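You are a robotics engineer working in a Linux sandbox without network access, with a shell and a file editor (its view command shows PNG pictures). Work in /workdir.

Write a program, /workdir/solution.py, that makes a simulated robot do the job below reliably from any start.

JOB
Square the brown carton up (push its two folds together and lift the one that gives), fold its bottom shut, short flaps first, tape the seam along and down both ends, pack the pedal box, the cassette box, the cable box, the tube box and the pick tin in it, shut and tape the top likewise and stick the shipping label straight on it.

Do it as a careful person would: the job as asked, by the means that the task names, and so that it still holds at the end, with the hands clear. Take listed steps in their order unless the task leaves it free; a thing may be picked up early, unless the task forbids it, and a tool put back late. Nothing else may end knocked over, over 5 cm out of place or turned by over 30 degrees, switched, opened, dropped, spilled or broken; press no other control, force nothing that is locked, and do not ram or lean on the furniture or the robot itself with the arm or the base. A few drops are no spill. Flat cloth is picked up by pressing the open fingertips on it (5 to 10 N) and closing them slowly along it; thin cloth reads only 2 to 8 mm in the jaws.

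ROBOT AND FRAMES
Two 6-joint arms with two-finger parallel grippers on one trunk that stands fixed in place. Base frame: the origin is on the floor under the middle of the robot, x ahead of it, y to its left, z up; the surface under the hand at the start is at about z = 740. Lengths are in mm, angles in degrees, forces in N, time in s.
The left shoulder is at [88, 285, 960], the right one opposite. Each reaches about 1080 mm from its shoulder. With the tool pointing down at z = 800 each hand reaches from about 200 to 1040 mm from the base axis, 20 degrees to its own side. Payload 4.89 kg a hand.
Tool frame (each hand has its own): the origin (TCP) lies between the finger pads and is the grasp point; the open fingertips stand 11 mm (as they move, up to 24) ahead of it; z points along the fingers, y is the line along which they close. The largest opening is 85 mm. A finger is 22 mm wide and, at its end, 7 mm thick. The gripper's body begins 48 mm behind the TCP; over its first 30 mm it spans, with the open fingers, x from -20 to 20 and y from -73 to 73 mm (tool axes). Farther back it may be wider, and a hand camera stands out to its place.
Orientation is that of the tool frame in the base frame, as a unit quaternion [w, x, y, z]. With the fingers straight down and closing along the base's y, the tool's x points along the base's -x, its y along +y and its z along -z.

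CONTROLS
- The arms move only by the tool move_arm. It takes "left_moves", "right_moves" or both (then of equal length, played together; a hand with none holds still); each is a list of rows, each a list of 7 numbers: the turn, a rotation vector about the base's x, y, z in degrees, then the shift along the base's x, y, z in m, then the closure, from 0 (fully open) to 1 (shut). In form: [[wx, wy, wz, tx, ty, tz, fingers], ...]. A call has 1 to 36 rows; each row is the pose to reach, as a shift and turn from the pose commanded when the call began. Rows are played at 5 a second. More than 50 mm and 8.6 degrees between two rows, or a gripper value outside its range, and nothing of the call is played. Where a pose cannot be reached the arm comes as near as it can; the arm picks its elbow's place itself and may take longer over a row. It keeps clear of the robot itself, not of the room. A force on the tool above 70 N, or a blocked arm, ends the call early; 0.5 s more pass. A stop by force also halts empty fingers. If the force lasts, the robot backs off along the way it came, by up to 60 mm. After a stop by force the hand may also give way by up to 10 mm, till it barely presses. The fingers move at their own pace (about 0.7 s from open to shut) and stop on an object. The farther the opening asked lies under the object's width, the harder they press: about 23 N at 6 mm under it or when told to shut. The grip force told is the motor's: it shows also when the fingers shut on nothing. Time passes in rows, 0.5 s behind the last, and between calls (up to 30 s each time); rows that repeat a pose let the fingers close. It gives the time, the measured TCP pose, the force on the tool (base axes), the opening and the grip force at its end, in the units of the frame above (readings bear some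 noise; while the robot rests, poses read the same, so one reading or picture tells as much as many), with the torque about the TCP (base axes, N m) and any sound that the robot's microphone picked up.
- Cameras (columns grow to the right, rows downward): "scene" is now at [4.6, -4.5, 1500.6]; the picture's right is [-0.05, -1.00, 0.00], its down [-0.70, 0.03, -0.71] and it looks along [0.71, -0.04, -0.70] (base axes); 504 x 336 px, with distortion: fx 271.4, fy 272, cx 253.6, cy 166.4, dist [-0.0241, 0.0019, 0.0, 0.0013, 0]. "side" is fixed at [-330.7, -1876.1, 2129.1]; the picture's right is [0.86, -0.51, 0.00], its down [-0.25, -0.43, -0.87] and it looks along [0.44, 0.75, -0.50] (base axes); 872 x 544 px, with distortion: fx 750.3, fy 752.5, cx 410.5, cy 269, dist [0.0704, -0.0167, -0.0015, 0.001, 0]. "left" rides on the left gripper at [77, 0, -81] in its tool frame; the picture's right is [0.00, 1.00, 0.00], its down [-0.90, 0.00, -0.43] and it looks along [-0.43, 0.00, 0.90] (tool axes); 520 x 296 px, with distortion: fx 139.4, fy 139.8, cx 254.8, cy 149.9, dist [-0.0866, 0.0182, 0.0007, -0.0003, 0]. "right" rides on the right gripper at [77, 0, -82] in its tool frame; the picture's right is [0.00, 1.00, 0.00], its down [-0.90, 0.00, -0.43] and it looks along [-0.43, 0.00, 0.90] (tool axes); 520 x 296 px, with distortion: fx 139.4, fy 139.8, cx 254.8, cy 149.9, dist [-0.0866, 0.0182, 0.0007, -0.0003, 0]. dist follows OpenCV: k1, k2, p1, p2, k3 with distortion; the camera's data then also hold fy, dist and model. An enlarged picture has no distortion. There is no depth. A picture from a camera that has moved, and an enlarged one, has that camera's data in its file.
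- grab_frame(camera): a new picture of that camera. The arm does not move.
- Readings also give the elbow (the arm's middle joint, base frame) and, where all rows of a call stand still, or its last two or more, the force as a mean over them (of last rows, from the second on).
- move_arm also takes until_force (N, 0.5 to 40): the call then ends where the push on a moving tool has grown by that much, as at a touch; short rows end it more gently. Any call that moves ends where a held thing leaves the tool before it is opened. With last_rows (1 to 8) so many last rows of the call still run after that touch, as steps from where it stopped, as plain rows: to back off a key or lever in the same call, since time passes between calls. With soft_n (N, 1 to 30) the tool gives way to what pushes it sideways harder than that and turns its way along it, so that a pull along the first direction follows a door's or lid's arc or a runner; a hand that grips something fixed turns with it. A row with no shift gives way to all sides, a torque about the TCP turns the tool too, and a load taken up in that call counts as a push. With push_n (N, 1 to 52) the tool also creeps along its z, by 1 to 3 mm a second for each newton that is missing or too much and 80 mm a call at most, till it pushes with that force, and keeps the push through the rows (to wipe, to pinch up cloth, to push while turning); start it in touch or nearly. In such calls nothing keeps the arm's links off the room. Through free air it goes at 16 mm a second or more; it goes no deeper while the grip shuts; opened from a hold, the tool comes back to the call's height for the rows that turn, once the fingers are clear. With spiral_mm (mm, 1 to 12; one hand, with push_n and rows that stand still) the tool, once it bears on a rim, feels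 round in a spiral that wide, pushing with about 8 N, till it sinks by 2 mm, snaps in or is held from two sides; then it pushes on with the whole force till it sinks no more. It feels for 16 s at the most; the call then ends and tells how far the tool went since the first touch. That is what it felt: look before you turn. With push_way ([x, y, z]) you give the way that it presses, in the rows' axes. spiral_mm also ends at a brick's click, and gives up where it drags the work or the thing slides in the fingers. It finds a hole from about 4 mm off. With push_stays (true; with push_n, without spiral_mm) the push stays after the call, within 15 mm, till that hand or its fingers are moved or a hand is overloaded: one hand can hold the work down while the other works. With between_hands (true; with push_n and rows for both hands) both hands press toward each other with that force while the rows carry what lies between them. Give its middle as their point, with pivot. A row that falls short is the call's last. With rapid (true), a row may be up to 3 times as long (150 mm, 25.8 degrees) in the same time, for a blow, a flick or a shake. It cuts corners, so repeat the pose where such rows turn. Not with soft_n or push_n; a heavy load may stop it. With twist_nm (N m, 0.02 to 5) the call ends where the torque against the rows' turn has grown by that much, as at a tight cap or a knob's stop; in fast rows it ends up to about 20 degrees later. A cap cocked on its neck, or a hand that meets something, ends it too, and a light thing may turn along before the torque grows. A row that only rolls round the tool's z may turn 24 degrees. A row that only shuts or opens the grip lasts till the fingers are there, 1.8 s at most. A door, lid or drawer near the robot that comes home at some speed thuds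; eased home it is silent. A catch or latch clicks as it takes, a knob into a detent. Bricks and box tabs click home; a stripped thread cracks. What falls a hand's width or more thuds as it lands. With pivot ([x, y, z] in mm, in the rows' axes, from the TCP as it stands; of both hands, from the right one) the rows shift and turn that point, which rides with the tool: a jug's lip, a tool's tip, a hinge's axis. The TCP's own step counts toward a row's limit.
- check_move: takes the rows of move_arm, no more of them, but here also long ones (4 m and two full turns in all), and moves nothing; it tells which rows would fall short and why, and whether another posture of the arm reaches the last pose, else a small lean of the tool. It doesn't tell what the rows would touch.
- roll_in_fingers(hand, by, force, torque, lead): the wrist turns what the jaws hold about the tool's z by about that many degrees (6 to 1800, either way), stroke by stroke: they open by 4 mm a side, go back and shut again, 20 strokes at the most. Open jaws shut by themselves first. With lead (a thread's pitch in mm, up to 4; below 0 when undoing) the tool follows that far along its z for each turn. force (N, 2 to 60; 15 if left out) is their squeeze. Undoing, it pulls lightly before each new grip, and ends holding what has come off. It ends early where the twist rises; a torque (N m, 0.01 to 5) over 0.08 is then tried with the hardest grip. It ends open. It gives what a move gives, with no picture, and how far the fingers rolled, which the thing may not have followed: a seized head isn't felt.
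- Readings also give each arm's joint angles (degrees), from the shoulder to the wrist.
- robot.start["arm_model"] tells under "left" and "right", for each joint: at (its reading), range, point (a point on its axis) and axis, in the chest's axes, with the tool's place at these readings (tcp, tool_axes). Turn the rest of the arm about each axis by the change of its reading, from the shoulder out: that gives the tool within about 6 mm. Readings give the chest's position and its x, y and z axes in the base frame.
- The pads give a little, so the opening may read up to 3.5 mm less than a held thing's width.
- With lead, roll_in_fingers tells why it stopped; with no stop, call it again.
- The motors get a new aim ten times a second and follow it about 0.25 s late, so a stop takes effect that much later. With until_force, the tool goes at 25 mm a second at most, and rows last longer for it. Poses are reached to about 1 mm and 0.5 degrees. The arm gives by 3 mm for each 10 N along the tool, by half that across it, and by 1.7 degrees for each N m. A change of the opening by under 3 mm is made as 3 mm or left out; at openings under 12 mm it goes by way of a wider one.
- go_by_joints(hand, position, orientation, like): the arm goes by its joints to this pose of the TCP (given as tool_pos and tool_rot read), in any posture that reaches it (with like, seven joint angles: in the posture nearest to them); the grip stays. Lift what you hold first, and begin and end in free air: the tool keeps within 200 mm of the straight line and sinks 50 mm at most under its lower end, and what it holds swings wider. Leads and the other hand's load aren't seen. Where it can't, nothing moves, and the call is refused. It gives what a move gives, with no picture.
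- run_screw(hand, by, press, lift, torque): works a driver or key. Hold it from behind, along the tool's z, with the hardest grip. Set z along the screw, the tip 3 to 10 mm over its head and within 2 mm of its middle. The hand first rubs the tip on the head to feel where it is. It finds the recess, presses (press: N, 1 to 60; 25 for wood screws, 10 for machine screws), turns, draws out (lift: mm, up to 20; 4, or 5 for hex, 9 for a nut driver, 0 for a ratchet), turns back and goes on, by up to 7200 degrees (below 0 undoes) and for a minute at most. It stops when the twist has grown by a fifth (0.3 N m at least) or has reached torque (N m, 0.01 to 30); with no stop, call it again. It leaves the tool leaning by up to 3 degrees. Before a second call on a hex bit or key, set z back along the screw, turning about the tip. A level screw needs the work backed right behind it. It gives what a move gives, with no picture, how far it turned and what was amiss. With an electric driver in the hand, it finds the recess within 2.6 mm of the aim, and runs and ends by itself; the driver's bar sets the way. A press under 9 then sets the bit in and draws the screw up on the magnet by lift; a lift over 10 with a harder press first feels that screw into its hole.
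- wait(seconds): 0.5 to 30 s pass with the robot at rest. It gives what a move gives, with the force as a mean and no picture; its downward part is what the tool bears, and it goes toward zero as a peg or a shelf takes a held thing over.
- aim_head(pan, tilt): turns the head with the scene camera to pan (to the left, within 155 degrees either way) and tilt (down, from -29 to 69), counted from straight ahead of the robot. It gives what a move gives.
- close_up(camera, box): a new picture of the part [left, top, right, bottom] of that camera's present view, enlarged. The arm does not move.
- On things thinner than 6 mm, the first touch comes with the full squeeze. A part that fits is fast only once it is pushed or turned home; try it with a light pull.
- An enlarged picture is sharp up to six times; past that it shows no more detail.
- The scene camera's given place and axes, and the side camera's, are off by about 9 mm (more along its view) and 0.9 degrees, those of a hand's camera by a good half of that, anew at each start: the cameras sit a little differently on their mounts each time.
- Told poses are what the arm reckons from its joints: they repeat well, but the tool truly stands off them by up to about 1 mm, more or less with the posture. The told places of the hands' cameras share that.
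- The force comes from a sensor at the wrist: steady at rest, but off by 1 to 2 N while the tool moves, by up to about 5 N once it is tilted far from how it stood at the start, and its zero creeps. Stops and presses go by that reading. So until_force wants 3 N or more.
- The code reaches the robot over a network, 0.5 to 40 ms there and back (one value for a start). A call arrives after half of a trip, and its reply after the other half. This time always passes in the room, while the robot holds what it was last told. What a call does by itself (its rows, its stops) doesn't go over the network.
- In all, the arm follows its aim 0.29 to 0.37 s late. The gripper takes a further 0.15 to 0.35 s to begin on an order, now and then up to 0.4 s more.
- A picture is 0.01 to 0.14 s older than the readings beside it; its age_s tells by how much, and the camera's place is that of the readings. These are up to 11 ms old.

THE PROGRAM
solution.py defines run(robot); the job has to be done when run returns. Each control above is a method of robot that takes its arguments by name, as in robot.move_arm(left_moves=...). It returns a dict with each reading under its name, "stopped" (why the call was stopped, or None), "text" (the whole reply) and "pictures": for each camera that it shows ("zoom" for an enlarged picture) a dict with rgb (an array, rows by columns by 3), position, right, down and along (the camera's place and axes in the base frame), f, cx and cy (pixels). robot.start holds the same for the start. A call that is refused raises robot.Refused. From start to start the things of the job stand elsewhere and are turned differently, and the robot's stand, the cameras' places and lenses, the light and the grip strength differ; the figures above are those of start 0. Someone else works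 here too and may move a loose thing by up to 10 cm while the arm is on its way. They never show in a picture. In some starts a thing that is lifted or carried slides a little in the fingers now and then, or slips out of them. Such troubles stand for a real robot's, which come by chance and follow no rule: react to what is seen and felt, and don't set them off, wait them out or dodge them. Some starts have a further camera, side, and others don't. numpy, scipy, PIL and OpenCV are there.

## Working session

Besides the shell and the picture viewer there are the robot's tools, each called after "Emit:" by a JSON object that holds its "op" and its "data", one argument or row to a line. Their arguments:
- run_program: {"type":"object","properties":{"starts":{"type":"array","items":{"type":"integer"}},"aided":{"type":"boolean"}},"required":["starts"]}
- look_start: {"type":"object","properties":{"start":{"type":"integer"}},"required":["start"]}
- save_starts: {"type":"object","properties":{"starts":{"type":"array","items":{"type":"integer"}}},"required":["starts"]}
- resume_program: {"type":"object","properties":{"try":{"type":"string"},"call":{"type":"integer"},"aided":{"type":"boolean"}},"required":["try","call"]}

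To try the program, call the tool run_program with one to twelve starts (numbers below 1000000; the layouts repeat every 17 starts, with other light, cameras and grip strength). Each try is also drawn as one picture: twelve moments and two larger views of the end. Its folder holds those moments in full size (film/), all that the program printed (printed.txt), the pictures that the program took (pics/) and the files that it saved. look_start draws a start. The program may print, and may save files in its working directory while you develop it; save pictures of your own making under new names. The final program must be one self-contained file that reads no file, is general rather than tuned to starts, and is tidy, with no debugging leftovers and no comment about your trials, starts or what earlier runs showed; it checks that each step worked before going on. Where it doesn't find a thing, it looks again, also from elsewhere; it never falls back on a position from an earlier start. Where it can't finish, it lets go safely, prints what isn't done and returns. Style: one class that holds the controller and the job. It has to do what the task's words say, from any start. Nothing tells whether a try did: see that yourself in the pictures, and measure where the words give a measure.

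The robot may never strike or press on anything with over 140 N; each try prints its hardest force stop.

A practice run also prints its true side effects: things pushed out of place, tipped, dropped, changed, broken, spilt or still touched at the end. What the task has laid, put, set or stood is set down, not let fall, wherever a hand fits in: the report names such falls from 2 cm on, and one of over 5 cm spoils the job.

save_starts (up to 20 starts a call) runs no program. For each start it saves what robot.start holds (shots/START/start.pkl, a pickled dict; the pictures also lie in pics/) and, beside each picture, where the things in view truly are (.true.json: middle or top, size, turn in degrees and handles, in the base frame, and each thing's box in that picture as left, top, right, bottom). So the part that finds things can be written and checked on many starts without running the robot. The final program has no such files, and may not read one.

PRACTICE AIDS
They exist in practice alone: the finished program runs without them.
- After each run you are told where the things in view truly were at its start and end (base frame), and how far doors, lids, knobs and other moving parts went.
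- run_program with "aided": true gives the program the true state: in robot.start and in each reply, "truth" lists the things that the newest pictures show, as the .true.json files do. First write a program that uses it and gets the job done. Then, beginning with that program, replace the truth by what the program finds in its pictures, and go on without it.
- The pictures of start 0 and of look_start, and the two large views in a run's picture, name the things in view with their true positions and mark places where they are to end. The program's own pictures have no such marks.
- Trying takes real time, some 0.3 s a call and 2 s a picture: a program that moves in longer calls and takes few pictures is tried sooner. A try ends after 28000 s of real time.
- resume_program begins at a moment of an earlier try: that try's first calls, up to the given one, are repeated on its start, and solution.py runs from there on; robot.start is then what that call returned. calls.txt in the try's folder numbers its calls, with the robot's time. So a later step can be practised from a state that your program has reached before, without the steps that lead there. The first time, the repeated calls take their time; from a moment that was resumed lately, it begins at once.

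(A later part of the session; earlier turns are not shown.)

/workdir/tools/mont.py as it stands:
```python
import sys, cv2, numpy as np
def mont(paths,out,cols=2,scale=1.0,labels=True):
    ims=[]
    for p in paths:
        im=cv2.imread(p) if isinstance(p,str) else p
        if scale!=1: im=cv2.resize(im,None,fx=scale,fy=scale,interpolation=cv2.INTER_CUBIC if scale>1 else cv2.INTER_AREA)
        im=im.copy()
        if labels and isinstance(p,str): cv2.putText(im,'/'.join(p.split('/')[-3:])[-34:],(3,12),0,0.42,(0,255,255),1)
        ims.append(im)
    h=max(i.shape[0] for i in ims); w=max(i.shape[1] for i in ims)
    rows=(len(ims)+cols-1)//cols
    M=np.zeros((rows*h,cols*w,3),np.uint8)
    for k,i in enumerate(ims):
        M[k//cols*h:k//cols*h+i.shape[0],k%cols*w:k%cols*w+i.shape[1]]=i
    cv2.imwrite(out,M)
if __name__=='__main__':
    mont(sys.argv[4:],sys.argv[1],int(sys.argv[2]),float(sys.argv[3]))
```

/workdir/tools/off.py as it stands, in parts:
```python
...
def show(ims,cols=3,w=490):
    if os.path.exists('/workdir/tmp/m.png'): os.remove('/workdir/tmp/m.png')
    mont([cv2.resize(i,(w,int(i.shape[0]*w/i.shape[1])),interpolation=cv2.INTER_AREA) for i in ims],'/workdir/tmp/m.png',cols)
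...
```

View /workdir/tmp/m.png

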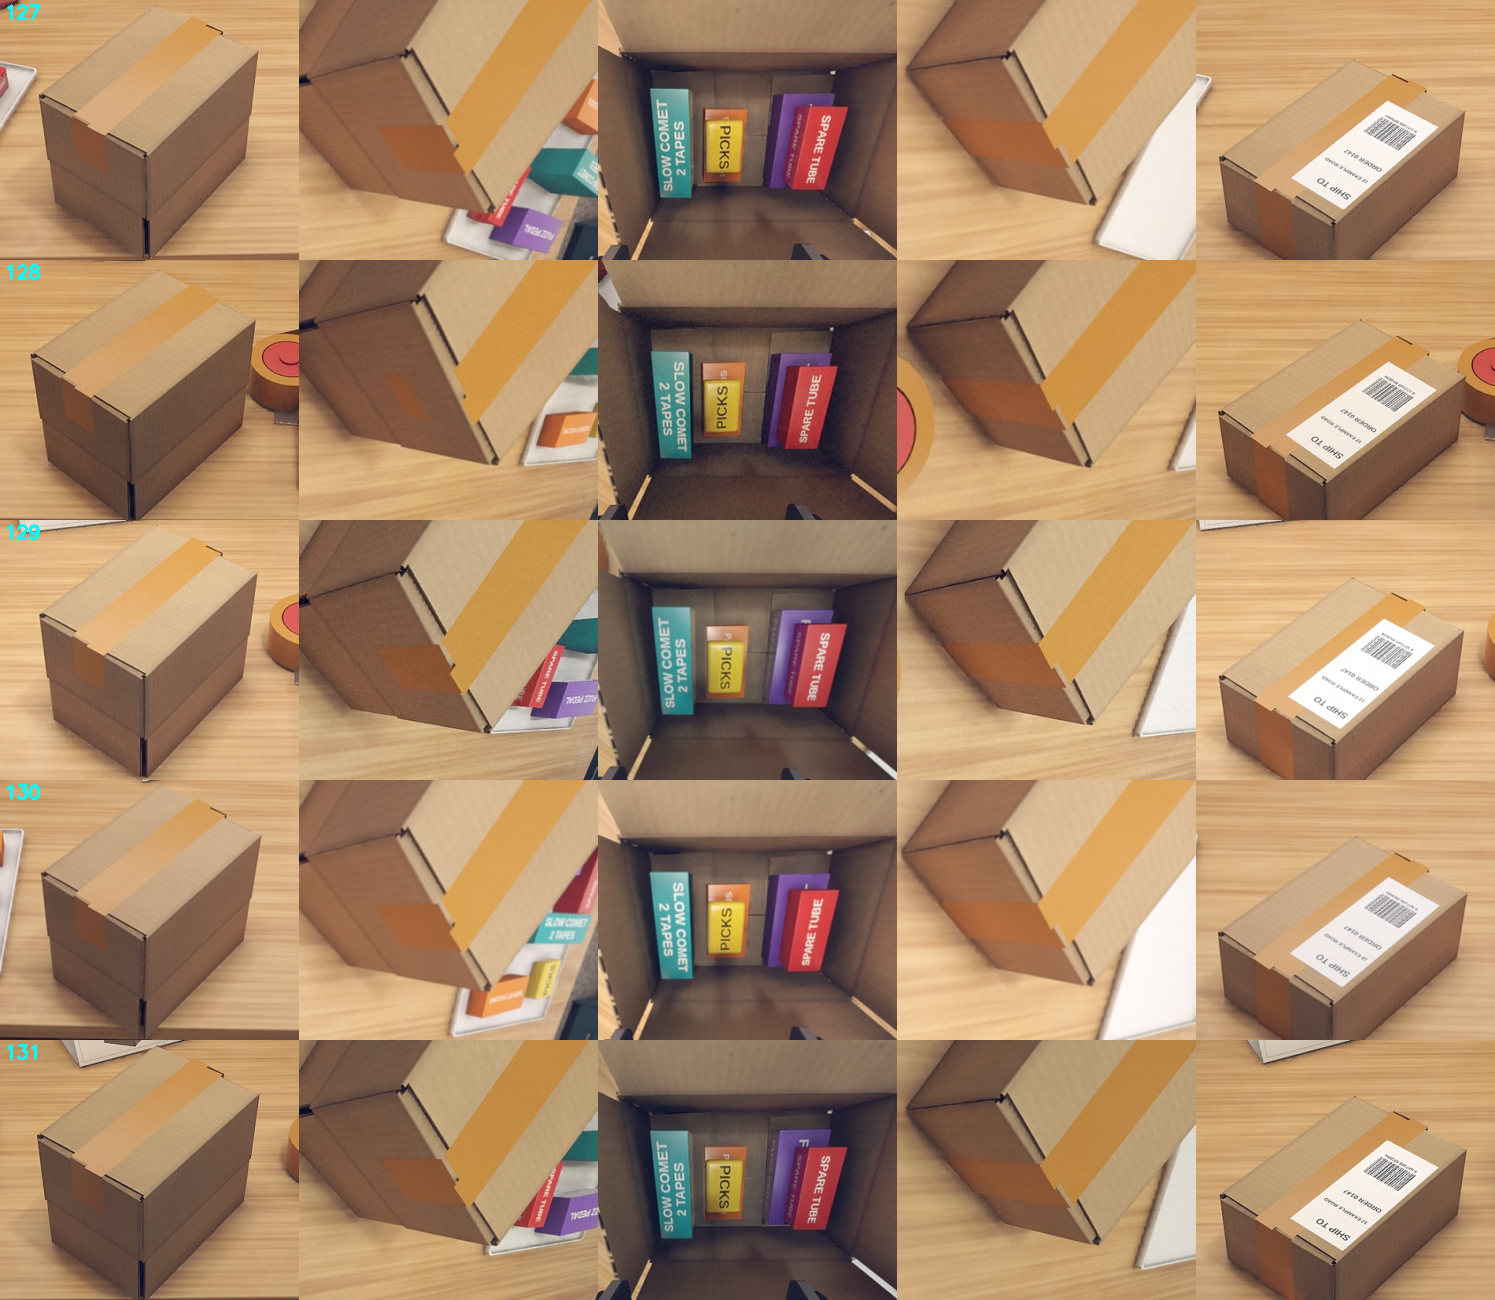

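```bash
cd /workdir && cat tools/verify.py; cat tools/off.py | head -60; ls runs/113_start128/pics | tr '\n' ' '; echo; ls runs/113_start123/pics | tr '\n' ' '
```

```text
"""montage of the checking pictures of finished runs: bottom tape, its far wall, packed carton, top tape's far wall, label"""
import sys; sys.path.insert(0,'/workdir/tools')
from off import *
def shots(d):
    fs=sorted(glob.glob(d+'/pics/*.png')); J=[json.load(open(f[:-4]+'.json')) for f in fs]
    want=unit(vec(.43,.38,-.82))
    far=[i for i,(f,j) in enumerate(zip(fs,J)) if 'zoom' in f and 'right' in fs[i-1] and vec(*J[i-1]['along'])@want>.99 and J[i-2]['position'][2]>1400 and i>45]
    last=max(i for i,f in enumerate(fs) if f.endswith('left.png'))
    return [fs[i] for i in (far[0]-2,far[0],last-3,far[-1],len(fs)-1)],len(far)
if __name__=='__main__':
    ims=[]
    for d in [d for a in sys.argv[1:] for d in sorted(glob.glob(f'/workdir/runs/{a}*'))]:
        fs,n=shots(d); print(d[-12:],n,[os.path.basename(f)[:3] for f in fs])
        for k,f in enumerate(fs):
            im=cv2.imread(f); h,w=im.shape[:2]; c=int(h*1.15)//2; im=cv2.resize(im[:,w//2-c:w//2+c],(299,260),interpolation=cv2.INTER_AREA)
            im=(255*(im/255.)**.8).astype(np.uint8)
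            if k==0: cv2.putText(im,d.split('start')[-1],(4,18),0,.6,(255,255,0),2)
            ims.append(im)
    show(ims,5,299)
import sys,json,pickle,glob,os; sys.path[:0]=['/workdir','/workdir/tools']
from packer import *
import packer
from mont import mont
np.set_printoptions(precision=1,suppress=True,linewidth=200)
def rundir(r): return glob.glob(f'/workdir/runs/{r}*')[0]
def state(r,k=0): return pickle.load(open(f'{rundir(r)}/state{k}.pkl','rb'))
def load(r,n,cam=SCENE,st=None):
    st=st or state(r); f=glob.glob(f'{rundir(r)}/pics/{int(n):03d}_*.png')[0]; j=json.load(open(f[:-4]+'.json'))
    rgb=cv2.imread(f)[...,::-1].astype(np.float32)*st['gains'].get(cam,1)
    v=View(rgb.astype(np.float32),vec(*j['position'])-Z*st['table'],np.column_stack([j[a] for a in('right','down','along')]),j['f'],vec(j['cx'],j['cy']))
    return remounted(v,st['mounts'][cam])
def bgr(v): return np.ascontiguousarray(v.rgb.clip(0,255).astype(np.uint8)[...,::-1])
def dots(im,v,pts,c=(0,255,0)):
    for p in project(v,np.reshape(pts,(-1,3))): cv2.circle(im,(int(p[0]*8),int(p[1]*8)),6,c,-1,cv2.LINE_AA,3)
    return im
def show(ims,cols=3,w=490):
    if os.path.exists('/workdir/tmp/m.png'): os.remove('/workdir/tmp/m.png')
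    mont([cv2.resize(i,(w,int(i.shape[0]*w/i.shape[1])),interpolation=cv2.INTER_AREA) for i in ims],'/workdir/tmp/m.png',cols)
def picmap(r):
    """call number -> picture number"""
    d=rundir(r); fs=[int(os.path.basename(f)[:3]) for f in sorted(glob.glob(d+'/pics/*.png'))]; fs=[f for f in fs if f]
    cs=[int(l.split()[0]) for l in open(d+'/calls.txt') if 'close_up' in l or 'grab_frame' in l]
    return dict(zip(cs[::-1],fs[::-1]))
def pic(r,call,cam=SCENE,st=None): return load(r,picmap(r)[call],cam,st)
def logged(r,word): return [int(l[1:l.index(']')]) for l in open(rundir(r)+('/notes.txt' if os.path.exists(rundir(r)+'/notes.txt') else '/printed.txt')) if l.startswith('[') and word in l]
000_left.json 000_left.png 000_right.json 000_right.png 000_scene.json 000_scene.png 000_side.json 000_side.png 005_scene.json 005_scene.png 006_zoom.json 006_zoom.png 007_zoom.json 007_zoom.png 008_zoom.json 008_zoom.png 009_zoom.json 009_zoom.png 010_zoom.json 010_zoom.png 011_zoom.json 011_zoom.png 012_zoom.json 012_zoom.png 013_zoom.json 013_zoom.png 014_zoom.json 014_zoom.png 015_zoom.json 015_zoom.png 016_zoom.json 016_zoom.png 017_zoom.json 017_zoom.png 018_zoom.json 018_zoom.png 019_zoom.json 019_zoom.png 020_zoom.json 020_zoom.png 021_zoom.json 021_zoom.png 022_zoom.json 022_zoom.png 024_left.json 024_left.png 025_zoom.json 025_zoom.png 026_right.json 026_right.png 027_zoom.json 027_zoom.png 030_left.json 030_left.png 031_zoom.json 031_zoom.png 032_right.json 032_right.png 033_zoom.json 033_zoom.png 035_left.json 035_left.png 036_zoom.json 036_zoom.png 037_right.json 037_right.png 038_zoom.json 038_zoom.png 042_zoom.json 042_zoom.png 043_zoom.json 043_zoom.png 044_zoom.json 044_zoom.png 045_zoom.json 045_zoom.png 046_zoom.json 046_zoom.png 047_zoom.json 047_zoom.png 048_zoom.json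 048_zoom.png 049_zoom.json 049_zoom.png 050_zoom.json 050_zoom.png 051_zoom.json 051_zoom.png 052_zoom.json 052_zoom.png 060_scene.json 060_scene.png 061_zoom.json 061_zoom.png 062_zoom.json 062_zoom.png 063_zoom.json 063_zoom.png 064_zoom.json 064_zoom.png 065_zoom.json 065_zoom.png 066_zoom.json 066_zoom.png 067_zoom.json 067_zoom.png 070_zoom.json 070_zoom.png 084_zoom.json 084_zoom.png 086_zoom.json 086_zoom.png 098_zoom.json 098_zoom.png 120_zoom.json 120_zoom.png 121_zoom.json 121_zoom.png 123_zoom.json 123_zoom.png 128_zoom.json 128_zoom.png 133_zoom.json 133_zoom.png 146_zoom.json 146_zoom.png 147_zoom.json 147_zoom.png 149_zoom.json 149_zoom.png 154_right.json 154_right.png 155_zoom.json 155_zoom.png 158_right.json 158_right.png 159_zoom.json 159_zoom.png 189_right.json 189_right.png 190_zoom.json 190_zoom.png 200_zoom.json 200_zoom.png 201_zoom.json 201_zoom.png 203_right.json 203_right.png 204_zoom.json 204_zoom.png 212_zoom.json 212_zoom.png 215_zoom.json 215_zoom.png 218_zoom.json 218_zoom.png 219_zoom.json 219_zoom.png 222_zoom.json 222_zoom.png 226_right.json 226_right.png 227_zoom.json 227_zoom.png 229_right.json 229_right.png 230_zoom.json 230_zoom.png 260_right.json 260_right.png 261_zoom.json 261_zoom.png 270_zoom.json 270_zoom.png 271_zoom.json 271_zoom.png 274_right.json 274_right.png 275_zoom.json 275_zoom.png 278_zoom.json 278_zoom.png 279_zoom.json 279_zoom.png 281_zoom.json 281_zoom.png 284_zoom.json 284_zoom.png 313_zoom.json 313_zoom.png 314_zoom.json 314_zoom.png 317_zoom.json 317_zoom.png 327_zoom.json 327_zoom.png 328_zoom.json 328_zoom.png 331_zoom.json 331_zoom.png 336_zoom.json 336_zoom.png 344_left.json 344_left.png 345_zoom.json 345_zoom.png 347_left.json 347_left.png 348_zoom.json 348_zoom.png 351_left.json 351_left.png 352_zoom.json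 352_zoom.png 355_zoom.json 355_zoom.png 356_zoom.json 356_zoom.png 358_zoom.json 358_zoom.png 363_zoom.json 363_zoom.png 372_left.json 372_left.png 373_zoom.json 373_zoom.png 375_left.json 375_left.png 376_zoom.json 376_zoom.png 378_left.json 378_left.png 379_zoom.json 379_zoom.png 382_zoom.json 382_zoom.png 383_zoom.json 383_zoom.png 385_zoom.json 385_zoom.png 390_zoom.json 390_zoom.png 399_left.json 399_left.png 400_zoom.json 400_zoom.png 402_left.json 402_left.png 403_zoom.json 403_zoom.png 405_left.json 405_left.png 406_zoom.json 406_zoom.png 409_zoom.json 409_zoom.png 410_zoom.json 410_zoom.png 412_zoom.json 412_zoom.png 418_zoom.json 418_zoom.png 426_left.json 426_left.png 427_zoom.json 427_zoom.png 429_left.json 429_left.png 430_zoom.json 430_zoom.png 432_left.json 432_left.png 433_zoom.json 433_zoom.png 436_zoom.json 436_zoom.png 437_zoom.json 437_zoom.png 439_zoom.json 439_zoom.png 445_zoom.json 445_zoom.png 453_left.json 453_left.png 454_zoom.json 454_zoom.png 456_left.json 456_left.png 457_zoom.json 457_zoom.png 459_left.json 459_left.png 460_zoom.json 460_zoom.png 463_zoom.json 463_zoom.png 465_zoom.json 465_zoom.png 470_zoom.json 470_zoom.png 474_zoom.json 474_zoom.png 484_zoom.json 484_zoom.png 485_zoom.json 485_zoom.png 487_zoom.json 487_zoom.png 491_right.json 491_right.png 492_zoom.json 492_zoom.png 494_right.json 494_right.png 495_zoom.json 495_zoom.png 520_right.json 520_right.png 521_zoom.json 521_zoom.png 530_zoom.json 530_zoom.png 531_zoom.json 531_zoom.png 533_right.json 533_right.png 534_zoom.json 534_zoom.png 537_zoom.json 537_zoom.png 538_zoom.json 538_zoom.png 539_zoom.json 539_zoom.png 541_zoom.json 541_zoom.png 546_zoom.json 546_zoom.png 547_zoom.json 547_zoom.png 572_zoom.json 572_zoom.png 573_zoom.json 573_zoom.png 
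000_left.json 000_left.png 000_right.json 000_right.png 000_scene.json 000_scene.png 000_side.json 000_side.png 005_scene.json 005_scene.png 006_zoom.json 006_zoom.png 007_zoom.json 007_zoom.png 008_zoom.json 008_zoom.png 009_zoom.json 009_zoom.png 010_zoom.json 010_zoom.png 011_zoom.json 011_zoom.png 012_zoom.json 012_zoom.png 013_zoom.json 013_zoom.png 014_zoom.json 014_zoom.png 015_zoom.json 015_zoom.png 016_zoom.json 016_zoom.png 017_zoom.json 017_zoom.png 018_zoom.json 018_zoom.png 019_zoom.json 019_zoom.png 020_zoom.json 020_zoom.png 021_zoom.json 021_zoom.png 022_zoom.json 022_zoom.png 024_left.json 024_left.png 025_zoom.json 025_zoom.png 026_right.json 026_right.png 027_zoom.json 027_zoom.png 030_left.json 030_left.png 031_zoom.json 031_zoom.png 032_right.json 032_right.png 033_zoom.json 033_zoom.png 035_left.json 035_left.png 036_zoom.json 036_zoom.png 037_right.json 037_right.png 038_zoom.json 038_zoom.png 042_zoom.json 042_zoom.png 043_zoom.json 043_zoom.png 044_zoom.json 044_zoom.png 045_zoom.json 045_zoom.png 046_zoom.json 046_zoom.png 047_zoom.json 047_zoom.png 048_zoom.json 048_zoom.png 049_zoom.json 049_zoom.png 050_zoom.json 050_zoom.png 051_zoom.json 051_zoom.png 052_zoom.json 052_zoom.png 062_scene.json 062_scene.png 063_zoom.json 063_zoom.png 064_zoom.json 064_zoom.png 065_zoom.json 065_zoom.png 066_zoom.json 066_zoom.png 067_zoom.json 067_zoom.png 068_zoom.json 068_zoom.png 069_zoom.json 069_zoom.png 072_zoom.json 072_zoom.png 076_zoom.json 076_zoom.png 078_zoom.json 078_zoom.png 082_zoom.json 082_zoom.png 085_zoom.json 085_zoom.png 089_zoom.json 089_zoom.png 091_zoom.json 091_zoom.png 095_zoom.json 095_zoom.png 098_zoom.json 098_zoom.png 102_zoom.json 102_zoom.png 104_zoom.json 104_zoom.png 108_zoom.json 108_zoom.png 111_zoom.json 111_zoom.png 114_zoom.json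 114_zoom.png 117_zoom.json 117_zoom.png 127_zoom.json 127_zoom.png 128_zoom.json 128_zoom.png 129_zoom.json 129_zoom.png 130_zoom.json 130_zoom.png 132_zoom.json 132_zoom.png 133_zoom.json 133_zoom.png 134_zoom.json 134_zoom.png 136_zoom.json 136_zoom.png 140_zoom.json 140_zoom.png 142_zoom.json 142_zoom.png 146_zoom.json 146_zoom.png 148_zoom.json 148_zoom.png 158_zoom.json 158_zoom.png 160_zoom.json 160_zoom.png 173_zoom.json 173_zoom.png 175_zoom.json 175_zoom.png 185_zoom.json 185_zoom.png 204_zoom.json 204_zoom.png 205_zoom.json 205_zoom.png 208_zoom.json 208_zoom.png 212_zoom.json 212_zoom.png 217_zoom.json 217_zoom.png 229_zoom.json 229_zoom.png 230_zoom.json 230_zoom.png 233_zoom.json 233_zoom.png 240_zoom.json 240_zoom.png 243_zoom.json 243_zoom.png 247_right.json 247_right.png 248_zoom.json 248_zoom.png 250_right.json 250_right.png 251_zoom.json 251_zoom.png 280_right.json 280_right.png 281_zoom.json 281_zoom.png 290_zoom.json 290_zoom.png 291_zoom.json 291_zoom.png 293_right.json 293_right.png 294_zoom.json 294_zoom.png 298_zoom.json 298_zoom.png 300_zoom.json 300_zoom.png 307_zoom.json 307_zoom.png 308_zoom.json 308_zoom.png 311_zoom.json 311_zoom.png 338_zoom.json 338_zoom.png 339_zoom.json 339_zoom.png 342_zoom.json 342_zoom.png 352_zoom.json 352_zoom.png 353_zoom.json 353_zoom.png 356_zoom.json 356_zoom.png 361_zoom.json 361_zoom.png 369_left.json 369_left.png 370_zoom.json 370_zoom.png 372_left.json 372_left.png 373_zoom.json 373_zoom.png 375_left.json 375_left.png 376_zoom.json 376_zoom.png 380_zoom.json 380_zoom.png 381_zoom.json 381_zoom.png 383_zoom.json 383_zoom.png 388_zoom.json 388_zoom.png 396_left.json 396_left.png 397_zoom.json 397_zoom.png 399_left.json 399_left.png 400_zoom.json 400_zoom.png 403_left.json 403_left.png 404_zoom.json 404_zoom.png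 407_zoom.json 407_zoom.png 408_zoom.json 408_zoom.png 410_zoom.json 410_zoom.png 415_zoom.json 415_zoom.png 424_left.json 424_left.png 425_zoom.json 425_zoom.png 427_left.json 427_left.png 428_zoom.json 428_zoom.png 430_left.json 430_left.png 431_zoom.json 431_zoom.png 434_zoom.json 434_zoom.png 435_zoom.json 435_zoom.png 437_zoom.json 437_zoom.png 442_zoom.json 442_zoom.png 451_left.json 451_left.png 452_zoom.json 452_zoom.png 454_left.json 454_left.png 455_zoom.json 455_zoom.png 457_left.json 457_left.png 458_zoom.json 458_zoom.png 461_zoom.json 461_zoom.png 462_zoom.json 462_zoom.png 464_zoom.json 464_zoom.png 469_zoom.json 469_zoom.png 477_left.json 477_left.png 479_zoom.json 479_zoom.png 481_left.json 481_left.png 482_zoom.json 482_zoom.png 484_left.json 484_left.png 485_zoom.json 485_zoom.png 488_zoom.json 488_zoom.png 490_zoom.json 490_zoom.png 494_zoom.json 494_zoom.png 498_zoom.json 498_zoom.png 509_zoom.json 509_zoom.png 510_zoom.json 510_zoom.png 512_zoom.json 512_zoom.png 520_zoom.json 520_zoom.png 522_zoom.json 522_zoom.png 526_right.json 526_right.png 527_zoom.json 527_zoom.png 529_right.json 529_right.png 530_zoom.json 530_zoom.png 557_right.json 557_right.png 558_zoom.json 558_zoom.png 564_zoom.json 564_zoom.png 565_zoom.json 565_zoom.png 567_right.json 567_right.png 568_zoom.json 568_zoom.png 570_right.json 570_right.png 571_zoom.json 571_zoom.png 573_right.json 573_right.png 574_zoom.json 574_zoom.png 586_zoom.json 586_zoom.png 587_zoom.json 587_zoom.png 589_right.json 589_right.png 590_zoom.json 590_zoom.png 592_right.json 592_right.png 593_zoom.json 593_zoom.png 595_right.json 595_right.png 596_zoom.json 596_zoom.png 606_zoom.json 606_zoom.png 607_zoom.json 607_zoom.png 609_right.json 609_right.png 610_zoom.json 610_zoom.png 612_right.json 612_right.png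 613_zoom.json 613_zoom.png 615_right.json 615_right.png 616_zoom.json 616_zoom.png 623_zoom.json 623_zoom.png 624_zoom.json 624_zoom.png 626_right.json 626_right.png 627_zoom.json 627_zoom.png 629_right.json 629_right.png 630_zoom.json 630_zoom.png 632_right.json 632_right.png 633_zoom.json 633_zoom.png 641_zoom.json 641_zoom.png 642_zoom.json 642_zoom.png 644_right.json 644_right.png 645_zoom.json 645_zoom.png 647_right.json 647_right.png 648_zoom.json 648_zoom.png 650_right.json 650_right.png 651_zoom.json 651_zoom.png 659_zoom.json 659_zoom.png 660_zoom.json 660_zoom.png 662_right.json 662_right.png 663_zoom.json 663_zoom.png 665_right.json 665_right.png 666_zoom.json 666_zoom.png 668_right.json 668_right.png 669_zoom.json 669_zoom.png 674_zoom.json 674_zoom.png 675_zoom.json 675_zoom.png 677_right.json 677_right.png 678_zoom.json 678_zoom.png 680_right.json 680_right.png 681_zoom.json 681_zoom.png 683_right.json 683_right.png 684_zoom.json 684_zoom.png 693_zoom.json 693_zoom.png 694_zoom.json 694_zoom.png 696_right.json 696_right.png 697_zoom.json 697_zoom.png 699_right.json 699_right.png 700_zoom.json 700_zoom.png 702_right.json 702_right.png 703_zoom.json 703_zoom.png 708_zoom.json 708_zoom.png 709_zoom.json 709_zoom.png 711_right.json 711_right.png 712_zoom.json 712_zoom.png 714_right.json 714_right.png 715_zoom.json 715_zoom.png 717_right.json 717_right.png 718_zoom.json 718_zoom.png 725_zoom.json 725_zoom.png 726_zoom.json 726_zoom.png 728_right.json 728_right.png 729_zoom.json 729_zoom.png 731_right.json 731_right.png 732_zoom.json 732_zoom.png 735_right.json 735_right.png 736_zoom.json 736_zoom.png 748_zoom.json 748_zoom.png 749_zoom.json 749_zoom.png 751_right.json 751_right.png 752_zoom.json 752_zoom.png 754_right.json 754_right.png 755_zoom.json 755_zoom.png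 757_right.json 757_right.png 758_zoom.json 758_zoom.png 761_zoom.json 761_zoom.png 764_zoom.json 764_zoom.png 771_zoom.json 771_zoom.png 776_zoom.json 776_zoom.png 777_zoom.json 777_zoom.png 779_right.json 779_right.png 780_zoom.json 780_zoom.png 783_zoom.json 783_zoom.png 784_zoom.json 784_zoom.png 785_zoom.json 785_zoom.png 787_zoom.json 787_zoom.png 792_zoom.json 792_zoom.png 793_zoom.json 793_zoom.png 818_zoom.json 818_zoom.png 819_zoom.json 819_zoom.png 
```

View /workdir/runs/113_start123/film.png

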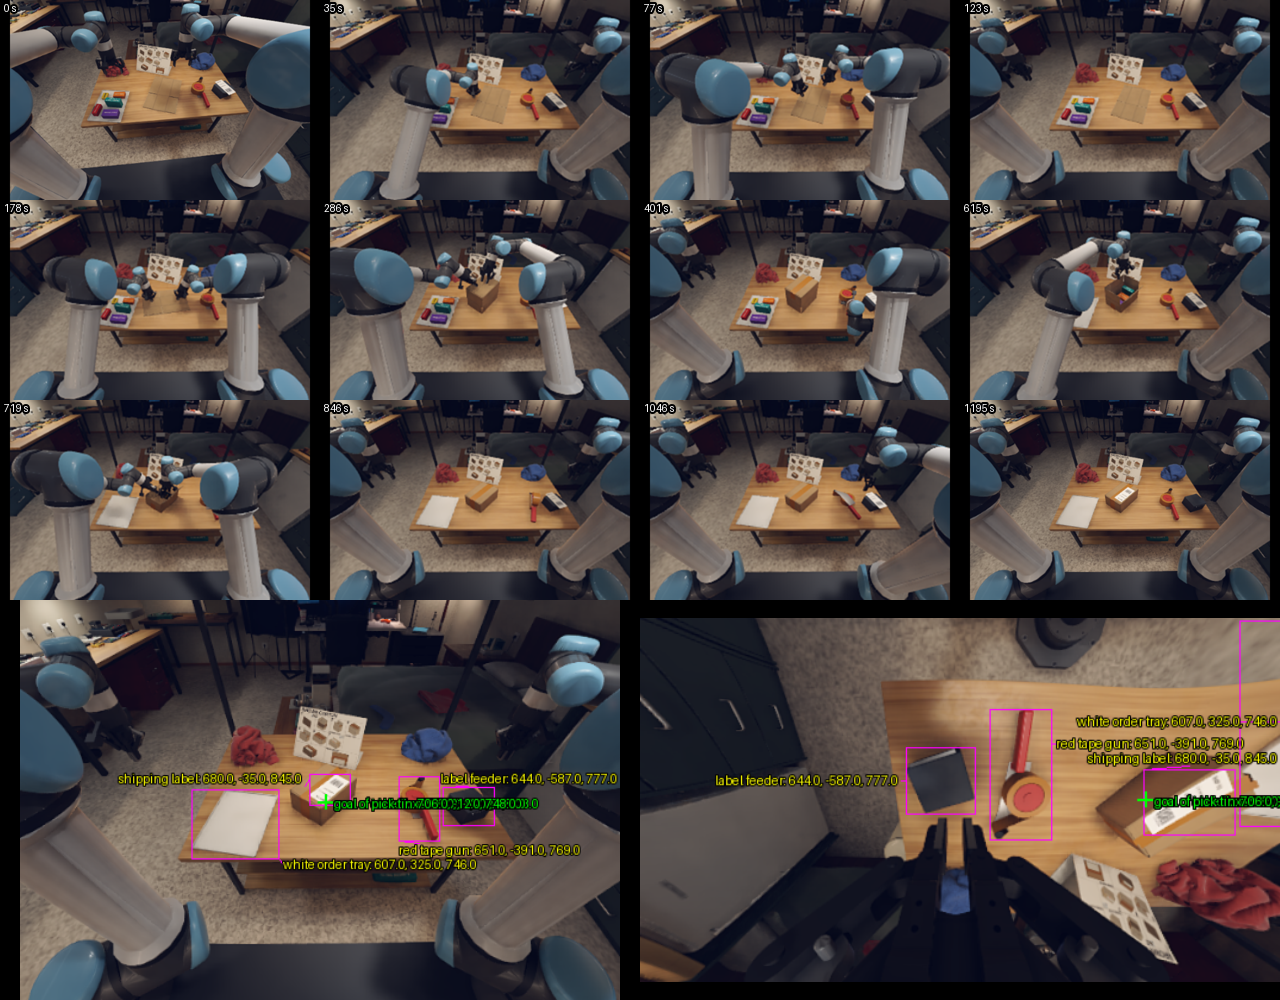

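```bash
cd /workdir && grep -n "stopped\|force" runs/113_start123/calls.txt | head -20; sed -n 545,605p runs/113_start123/calls.txt | cut -c1-170; grep -n "def " src/3_job.py
```

```text
545 884.1 s move_arm
546 887.2 s move_arm
547 888.3 s move_arm
548 889.4 s move_arm
549 890.9 s move_arm
550 892.8 s move_arm
551 893.9 s move_arm
552 898.2 s move_arm
553 898.2 s close_up
554 898.3 s close_up
555 899.8 s move_arm
556 899.8 s grab_frame
557 899.9 s close_up
558 901.6 s move_arm
559 901.6 s grab_frame
560 901.6 s close_up
561 904.9 s move_arm
562 905.0 s grab_frame
563 905.0 s close_up
564 907.9 s move_arm
565 911.0 s move_arm
566 912.0 s move_arm
567 916.1 s move_arm
568 917.2 s move_arm
569 921.1 s move_arm
570 921.2 s close_up
571 921.2 s close_up
572 922.7 s move_arm
573 922.8 s grab_frame
574 922.8 s close_up
575 924.5 s move_arm
576 924.5 s grab_frame
577 924.6 s close_up
578 927.9 s move_arm
579 927.9 s grab_frame
580 928.0 s close_up
581 930.4 s move_arm
582 933.2 s move_arm
583 934.3 s move_arm
584 938.4 s move_arm
585 939.5 s move_arm
586 943.0 s move_arm
587 943.1 s close_up
588 943.1 s close_up
589 944.6 s move_arm
590 944.6 s grab_frame
591 944.7 s close_up
592 946.4 s move_arm
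593 946.4 s grab_frame
594 946.5 s close_up
595 949.8 s move_arm
596 949.8 s grab_frame
597 949.9 s close_up
598 952.7 s move_arm
599 954.6 s move_arm
600 955.5 s move_arm
601 956.8 s move_arm
602 958.7 s move_arm
603 959.8 s move_arm
604 963.3 s move_arm
605 963.3 s close_up
4:    def plan_squaring(self):
9:        def spare(place):
12:        def cost(state):
19:        def crowding(place):
25:    def plan_standing(self):
29:        def cost(middle, hands, needed, give):
39:    def slide_flat_carton(self, goal, spare, crowding):
41:        def on_top(place, hand, height):
63:    def push_folds(self, flat, firmness):
78:    def take_by_end_walls(self, flat):
96:    def open_carton(self, firmness):
117:    def overfold(self, angle):
124:    def square_up(self):
135:    def carry(self, step=20, **changes):
142:    def squeeze(self):
146:    def flank(self, pitch):
148:        def beside(place, up):
157:    def seize(self, pitch):
165:    def set_down(self, level):
170:    def tip_over(self, level):
175:    def bring_to_work(self):
187:    def on_work_spot(self, place):
190:    def centre_carton(self):
196:    def approach_carton(self, hover, *hands):
203:    def turn_upright(self):
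205:        def take_hold():
220:    def fold_short_flaps(self):
224:        def creasing(hand, angle, back=0.0, up=0.0):
229:        def across(angle, lean, up=0.0):
233:        def pressing(angle, back=0.0, up=0.0):
237:        def hover(place):
254:    def fold_long_flaps(self, splayed):
258:        def on_far(angle, y=42.0, back=0.0):
262:        def on_near(angle, back=0.0, up=0.0):
283:    def shut(self, splayed):
297:    def hold_seam(self, unloaded):
305:    def splay_near_flap(self):
307:        def astride(hand, angle=0.0, up=0.0, opening=30.0):
327:    def approach_gun(self, hover):
332:    def grip_handle(self, grip):
339:    def turn_gun(self, goal_of):
341:        def upright(place, up=0.0):
353:    def tidy_gun(self):
359:    def locate_gun(self):
376:    def come_over(self, pose, height):
381:    def press_on(self, point, force):
388:    def topple_gun(self, gun):
395:    def drag_gun(self, gun):
404:    def swing_gun(self, gun):
421:    def recover_gun(self):
440:    def take_gun(self):
442:        def hover(place):
460:    def lay_gun_down(self, grip, *first):
464:    def return_gun(self, grip):
469:    def break_off_taping(self, grip):
480:    def look_at_hub(self):
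487:    def check_grip_on_gun(self):
494:    def run_tape(self, grip):
499:        def roll(*way, **options):
544:    def is_taped(self):
556:    def keep_flaps_down(self):
565:    def lay_strip(self):
584:    def tape(self):
591:    def look_down(self, point):
601:    def inspect(self, point, items=ITEMS):
610:    def on_tray(self, item, grasp):
615:    def lift_item(self, item, grasp, pose):
627:    def pick(self, item):
631:        def hover(place):
640:    def locate(self, item):
655:    def retrieve(self, item):
669:    def stow(self, item, grasp):
693:    def pack_item(self, item, ways_to_take):
699:    def pack(self):
706:    def take_label(self):
708:        def pinch(back=0.0, up=0.0):
711:        def hover(place):
727:    def stick_label(self):
732:        def laying(y, height, opening=SHUT):
735:        def dabbing(y, height):
759:    def steps(self):
770:    def work(self):
783:def run(robot):
```

```bash
cd /workdir && python3 - <<'E'
import sys; sys.path.insert(0,'tools')
from off import *
d='runs/113_start123/pics/'
ims=[]
for n in (565,568,587,607,624,642,660,675,694,709,726,749):
    im=cv2.imread(glob.glob(d+f'{n}_*.png')[0]); cv2.putText(im,str(n),(4,30),0,1,(255,255,0),2); ims.append(cv2.resize(im,(370,250)))
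d='runs/113_start128/pics/'
for n in (204,271,275):
    im=cv2.imread(glob.glob(d+f'{n}_*.png')[0]); cv2.putText(im,'128:'+str(n),(4,30),0,1,(255,255,0),2); ims.append(cv2.resize(im,(370,250)))
show(ims,4,370)
E
```

```text
(no output)
```

View /workdir/tmp/m.png

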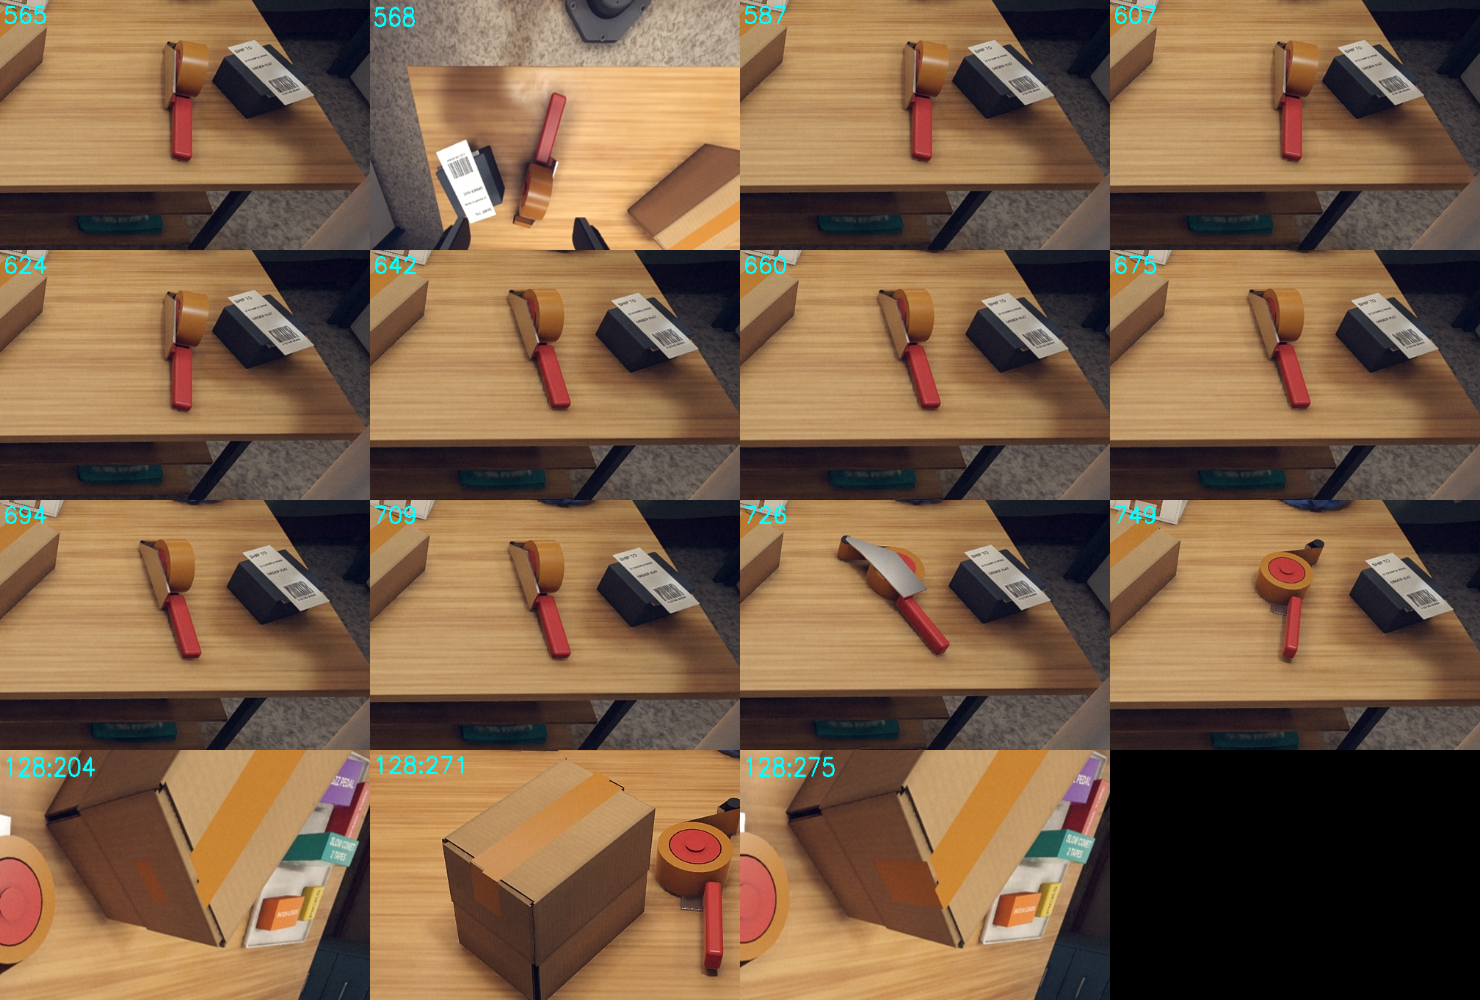

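```bash
cd /workdir && sed -n 327,590p src/3_job.py
```

```text
    def approach_gun(self, hover):
        place = self.approach(GUN, hover, RIGHT)
        self.gun_home = self.gun_home or place
        return place

    def grip_handle(self, grip):
        if not self.go(RIGHT, grip, step=15, until_force=12):
            raise RuntimeError("the fingers do not get round the tape gun's handle")
        self.grip(8, RIGHT)
        if not 12 < self.pose(RIGHT).opening < 28:
            raise RuntimeError("the tape gun's handle is not in the fingers")

    def turn_gun(self, goal_of):
        """Slide the tape gun round on the table, from where it is found to the place that follows from that."""
        def upright(place, up=0.0):
            return placed(place, Pose(vec(25, 0, 2 + up), down()))

        place = self.approach_gun(lambda seen: self.go(
            RIGHT, upright(seen, 230)._replace(opening=45), upright(seen, 90), Pose()))
        self.grip_handle(upright(place))
        self.places[GUN] = goal_of(place)
        self.go(RIGHT, upright(self.places[GUN]), step=12, turn=4)
        self.grip(45, RIGHT)
        self.park(RIGHT)
        self.find(GUN)

    def tidy_gun(self):
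        self.recover_gun()
        place = self.find(GUN)
        if distance(place, self.gun_home) > 15 or abs(wrap(place.yaw - self.gun_home.yaw)) > 6:
            self.turn_gun(lambda _: self.gun_home)

    def locate_gun(self):
        """Look at the fallen tape gun from several sides; gives how it lies."""
        carton, view = self.places[CARTON], self.look(SCENE, MIDDLE, 1300)
        glimpses = sorted((middle_of(view, patch, GUN_LEVEL) for patch in red_patches(view)),
                          key=lambda point: np.linalg.norm(point - self.gun_home.p))
        glimpses = [point for point in glimpses if point[0] < 1250 and point[1] < carton.p[1] + 170]
        for point in (*glimpses[:2], carton.p + vec(240, -60, 0), self.gun_home.p, carton.p + vec(-20, -130, 0)):
            views = [self.look(SCENE, point, 700)]
            for x, y, yaw in ((30, -70, 0), (30, 70, 0), (0, 40, 90)):
                R = rot(Y, -np.interp(point[0], (750, 1000), (0, 18))) @ down(yaw)
                self.go(RIGHT, Pose(reachable(RIGHT, point + vec(x, y, 0), TRAVEL, R), R, OPEN), Pose())
                views.append(self.look(RIGHT, point, 760))
            found = spot_fallen_gun(views)
            if found and found.fit > 0.55 and found.place.p[1] < carton.p[1] + 200:
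                return found.place
        raise RuntimeError("the tape gun is nowhere to be seen")

    def come_over(self, pose, height):
        """Take the right hand over everything, and down to some height over a pose."""
        self.go(RIGHT, pose._replace(p=reachable(RIGHT, pose.p, TRAVEL - 30, pose.R)), shifted(pose, Z * height),
                Pose())

    def press_on(self, point, force):
        pose = poking(point)
        self.come_over(pose, 40)
        unloaded = self.force(RIGHT)
        self.go(RIGHT, shifted(pose, -Z * 20), step=8, until_force=3)
        self.bear(RIGHT, -Z, force, unloaded, 2.0, 8)

    def topple_gun(self, gun):
        """Tip the tape gun over from its edge onto its plate, with a fingertip on its roll."""
        across = -unit(gun.R[:, 2] * vec(1, 1, 0))
        self.press_on(gun.p + gun.R @ GUN_ROLL + across * 8 + Z * 53, 6)
        self.go(RIGHT, *(self.off(RIGHT, across * shift + Z * rise) for shift, rise in ((30, 0), (60, -14), (60, 80))),
                step=10)

    def drag_gun(self, gun):
        """Draw the tape gun past the carton and then toward its place, with a fingertip on its roll."""
        roll, carton = gun.p + gun.R @ GUN_ROLL, self.places[CARTON]
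        past = carton.p + vec(215 * np.sign(roll[0] - carton.p[0]), -200, 0)
        way = ((past if roll[1] > past[1] + 60 else at(self.gun_home, GUN_ROLL)) - roll) * vec(1, 1, 0)
        self.press_on(roll + Z * 28, 12)
        self.go(RIGHT, self.off(RIGHT, unit(way) * min(150, np.linalg.norm(way))), step=10, until_force=14)
        self.go(RIGHT, self.off(RIGHT, Z * 60))

    def swing_gun(self, gun):
        """Lift the tape gun and lay it down upright where it belongs; False if the hand cannot get at it."""
        carton, label, height = self.places[CARTON], self.places[LABEL], self.level + HINGE + FLAP
        obstacles = [Box(carton.p + Z * height / 2, rot(Z, carton.yaw), (2 * HALF_WIDTH, 2 * HALF_LENGTH, height)),
                     Box(label.p - Z * 37, rot(Z, label.yaw), FEEDER_SIZE),
                     Box(gun.p + gun.R @ GUN_ROLL, gun.R, (150, 106, 58))]
        for lean, facing in product((48, 24, 0, -24, -42), (0, 180)):
            way = swinging_way(gun, within_wrist_range(self.gun_home), lean, facing)
            grip = way[0]._replace(opening=45)
            if hand_gap(grip, obstacles) > 2 and self.in_reach(RIGHT, [shifted(grip, Z * 60), *way]):
                self.come_over(grip, 60)
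                self.grip_handle(grip)
                self.go(RIGHT, *way, step=15, turn=6)
                self.grip(45, RIGHT)
                return self.go(RIGHT, self.off(RIGHT, Z * 100))
        return False

    def recover_gun(self):
        """If the tape gun has fallen, bring it back to where and how it lay."""
        for _ in range(8):
            if GUN not in self.fallen:
                return
            gun = self.locate_gun()
            place, ends = Place(vec(*gun.p[:2], GUN_LEVEL), heading_of(gun.R[:, 0])), [-X * 55, GUN_ROLLER]
            if gun.R[2, 2] > 0.98 and max(np.linalg.norm(at(place, ends) - at(self.gun_home, ends), axis=1)) < 150:
                self.places[GUN] = place
                self.fallen.remove(GUN)
                self.park(RIGHT)
                self.tidy_gun()
            elif abs(gun.R[2, 1]) > 0.6:
                self.topple_gun(gun)
            elif not self.swing_gun(gun):
                self.drag_gun(gun)
            self.park(RIGHT)
        raise RuntimeError("the tape gun cannot be set right")

    def take_gun(self):
        """Grip the tape gun and bring it to the carton's far end; gives how it sits in the fingers there."""
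        def hover(place):
            over = placed(place, gun_grip())
            self.go(RIGHT, Pose(reachable(RIGHT, over.p, 250), down(90), 45), shifted(over, Z * 110), Pose())

        if wrist_slack(self.find(GUN)) < 12:
            self.turn_gun(within_wrist_range)
        grip = placed(self.approach_gun(hover), gun_grip())
        self.go(RIGHT, shifted(grip, Z * 60))
        self.grip_handle(grip)
        self.loads[RIGHT], self.first_hub = Load(GUN, grip._replace(opening=50)), self.look_at_hub()
        self.go(RIGHT, *(self.off(RIGHT, Z * up) for up in (12, 25, 40, 60)),
                *carrying_way(gun_grip(), self.places[GUN], self.places[CARTON]), Pose(), step=30, turn=7)
        grip = self.check_grip_on_gun()
        if angle_between(grip, gun_grip()) > 6 or distance(grip, gun_grip()) > 15:
            self.lay_gun_down(grip)
            raise RuntimeError("the tape gun has slid in the fingers")
        return grip

    def lay_gun_down(self, grip, *first):
        self.go(RIGHT, *first, *carrying_way(grip, self.places[GUN], self.places[CARTON])[1::-1], turn=7)
        self.lower_load(RIGHT)

    def return_gun(self, grip):
        """Take the tape gun from the carton's near end back to its place."""
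        over = (with_roller_at(grip, y, self.height + 70, lean) for y, lean in ((150, 35), (-140, -5)))
        self.lay_gun_down(grip, *(placed(self.places[CARTON], pose) for pose in over))

    def break_off_taping(self, grip):
        """Take the tape gun off the carton wherever it is, high over the loose flaps and back to its place."""
        carton, (p, R, _), clear = self.places[CARTON], self.aim[RIGHT], self.height + 125
        roller = p + R @ grip.R.T @ (GUN_ROLLER - grip.p)
        away = unit((roller - carton.p) * vec(1, 1, 0)) * 30
        self.go(RIGHT, self.off(RIGHT, away + Z * 15), step=15)
        self.go(LEFT, self.off(LEFT, vec(30, 60, 60)))
        self.park(LEFT)
        self.lay_gun_down(grip, self.off(RIGHT, Z * (clear - 15 - roller[2])),
                          placed(carton, with_roller_at(grip, -190, clear, -5)))

    def look_at_hub(self):
        hand = self.pose(RIGHT)
        offset = hub_offset(self.look(RIGHT, hand.p + hand.R @ vec(50, 0, 40), 380), hand)
        if offset is None:
            raise RuntimeError("the tape gun is not seen in the fingers")
        return offset

    def check_grip_on_gun(self):
        """Look how the tape gun sits in the fingers by now; gives that grip."""
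        slide = self.look_at_hub() - self.first_hub
        grip = gun_grip(slide * (np.hypot(slide[0], slide[2]) > 5 or abs(slide[3]) > 3))
        self.loads[RIGHT] = Load(GUN, placed(self.places[GUN], grip)._replace(opening=50))
        return grip

    def run_tape(self, grip):
        """One strip: from the middle of the far end wall, along the seam, to the middle of the near one."""
        carton, top = self.places[CARTON], self.height
        along = rot(Z, carton.yaw) @ Y

        def roll(*way, **options):
            """Take the roller through points (along the seam, over the top, the handle's lean)."""
            poses = (with_roller_at(grip, y, top + z, lean) for y, z, lean in way)
            return self.go(RIGHT, *poses, frame=carton, **options)

        # The tape sticks where the roller presses, so each face is felt for first. Corners are passed clear.
        roll((-145, -45, -5), step=30)
        unloaded = self.force(RIGHT)
        roll((-124, -45, -5), step=6)
        carton = shifted(carton, along * (self.bear(RIGHT, along, 6.5, unloaded, 0.6, 12) - 2))
        roll((-122, -4, -5), step=10)
        roll((-127, 2, -5), (-126, 11, -5), (-118, 19, -5), (-105, 19, -5), (-105, 19, -5), step=6)
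        unloaded = self.force(RIGHT)
        roll((-105, 12, -5), step=4)
        grip = shifted(grip, X * self.bear(RIGHT, -Z, 7, unloaded, 2.5, 12))
        if not roll((-20, 12, 0), step=10, until_force=8):
            self.go(RIGHT, self.off(RIGHT, Z * 15), step=10)
            roll((-20, 24, 0), (-20, 12, 0), step=10)

        # Now the tape holds the flaps, and the left hand makes way and keeps the carton from sliding.
        self.go(LEFT, self.off(LEFT, Z * 20 + along * 10), placed(carton, beside_seam(top, 22)))
        idle = self.force(LEFT)
        self.go(LEFT, beside_seam(top, -8), frame=carton, step=6)
        self.bear(LEFT, -Z, 26, idle, 2.3, 8)
        roll((60, 10.5, 25), (104, 9, 42), step=12)
        roll((114, 12, 46), (124, 11, 52), (133, 6, 58), (133, -6, 58), step=6)
        unloaded = self.force(RIGHT)
        roll((124, -8, 58), step=6)
        carton = shifted(carton, -along * (self.bear(RIGHT, -along, 6.5, unloaded, 0.8, 12) - 2))
        roll((122, -45, 58), step=6)

        # Tilting the gun brings its blade onto the tape.
        roll((122, -45, 50), turn=3)
        self.heard = ""
        for lean in range(47, 28, -3):
            roll((122, -45, lean), turn=1.5)
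            if "snap" in self.heard:
                break
        else:
            raise RuntimeError("the tape does not tear off")
        self.tape_cut = True
        roll((150, -42, lean + 3), step=10)
        self.go(LEFT, self.off(LEFT, vec(30, 60, 60)))
        self.park(LEFT)

    def is_taped(self):
        """Look at the seam and both end walls; the far one shows only to the right hand's camera."""
        carton, top = self.find(CARTON), self.height
        view = self.look(SCENE, carton.p + Z * top / 2, 480)
        covers = [tape_cover(view, carton, (0, -105, top), (0, 105, top)),
                  tape_cover(view, carton, (0, HALF_LENGTH, top - 10), (0, HALF_LENGTH, top - 38))]
        self.go(RIGHT, Pose(at(carton, (-115, -288, top + 110)), rot(X, 25) @ down(), OPEN), Pose())
        view = self.look(RIGHT, at(carton, (0, -HALF_LENGTH, top - 25)), 300)
        covers.append(tape_cover(view, carton, (0, -HALF_LENGTH, top - 10), (0, -HALF_LENGTH, top - 38)))
        self.park(RIGHT)
        return min(covers) > 0.8

    def keep_flaps_down(self):
        """Put the left hand on the long flaps, unless it is still there from folding them."""
        if distance(self.aim[LEFT], placed(self.places[CARTON], on_seam(self.height, -6))) > 25:
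            self.park(LEFT)
            carton = self.approach_carton(lambda seen: self.go(LEFT, on_seam(self.height, 110, 70), frame=seen), LEFT)
            unloaded = self.force(LEFT)
            self.go(LEFT, on_seam(self.height, 15, 70), on_seam(self.height, -3), frame=carton, step=10)
            self.hold_seam(unloaded)

    def lay_strip(self):
        """Tape the seam, put the tape gun down and look at the work."""
        self.attempt(self.recover_gun, tries=2)
        if not self.tape_cut:
            self.keep_flaps_down()
            grip = self.take_gun()
            try:
                self.run_tape(grip)
                grip = self.check_grip_on_gun()
            except RuntimeError:
                if RIGHT in self.loads:
                    self.break_off_taping(grip)
                raise
            self.return_gun(grip)
        self.park(LEFT, RIGHT)
        self.tape_cut = False
        if not self.is_taped():
            raise RuntimeError("the tape does not cover the seam and both ends")

    def tape(self):
        self.gun_home = None
        self.attempt(self.lay_strip, tries=8, hands=[RIGHT])
        self.attempt(self.tidy_gun)

    # ------------------------------------------------------------------------------------ packing
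```

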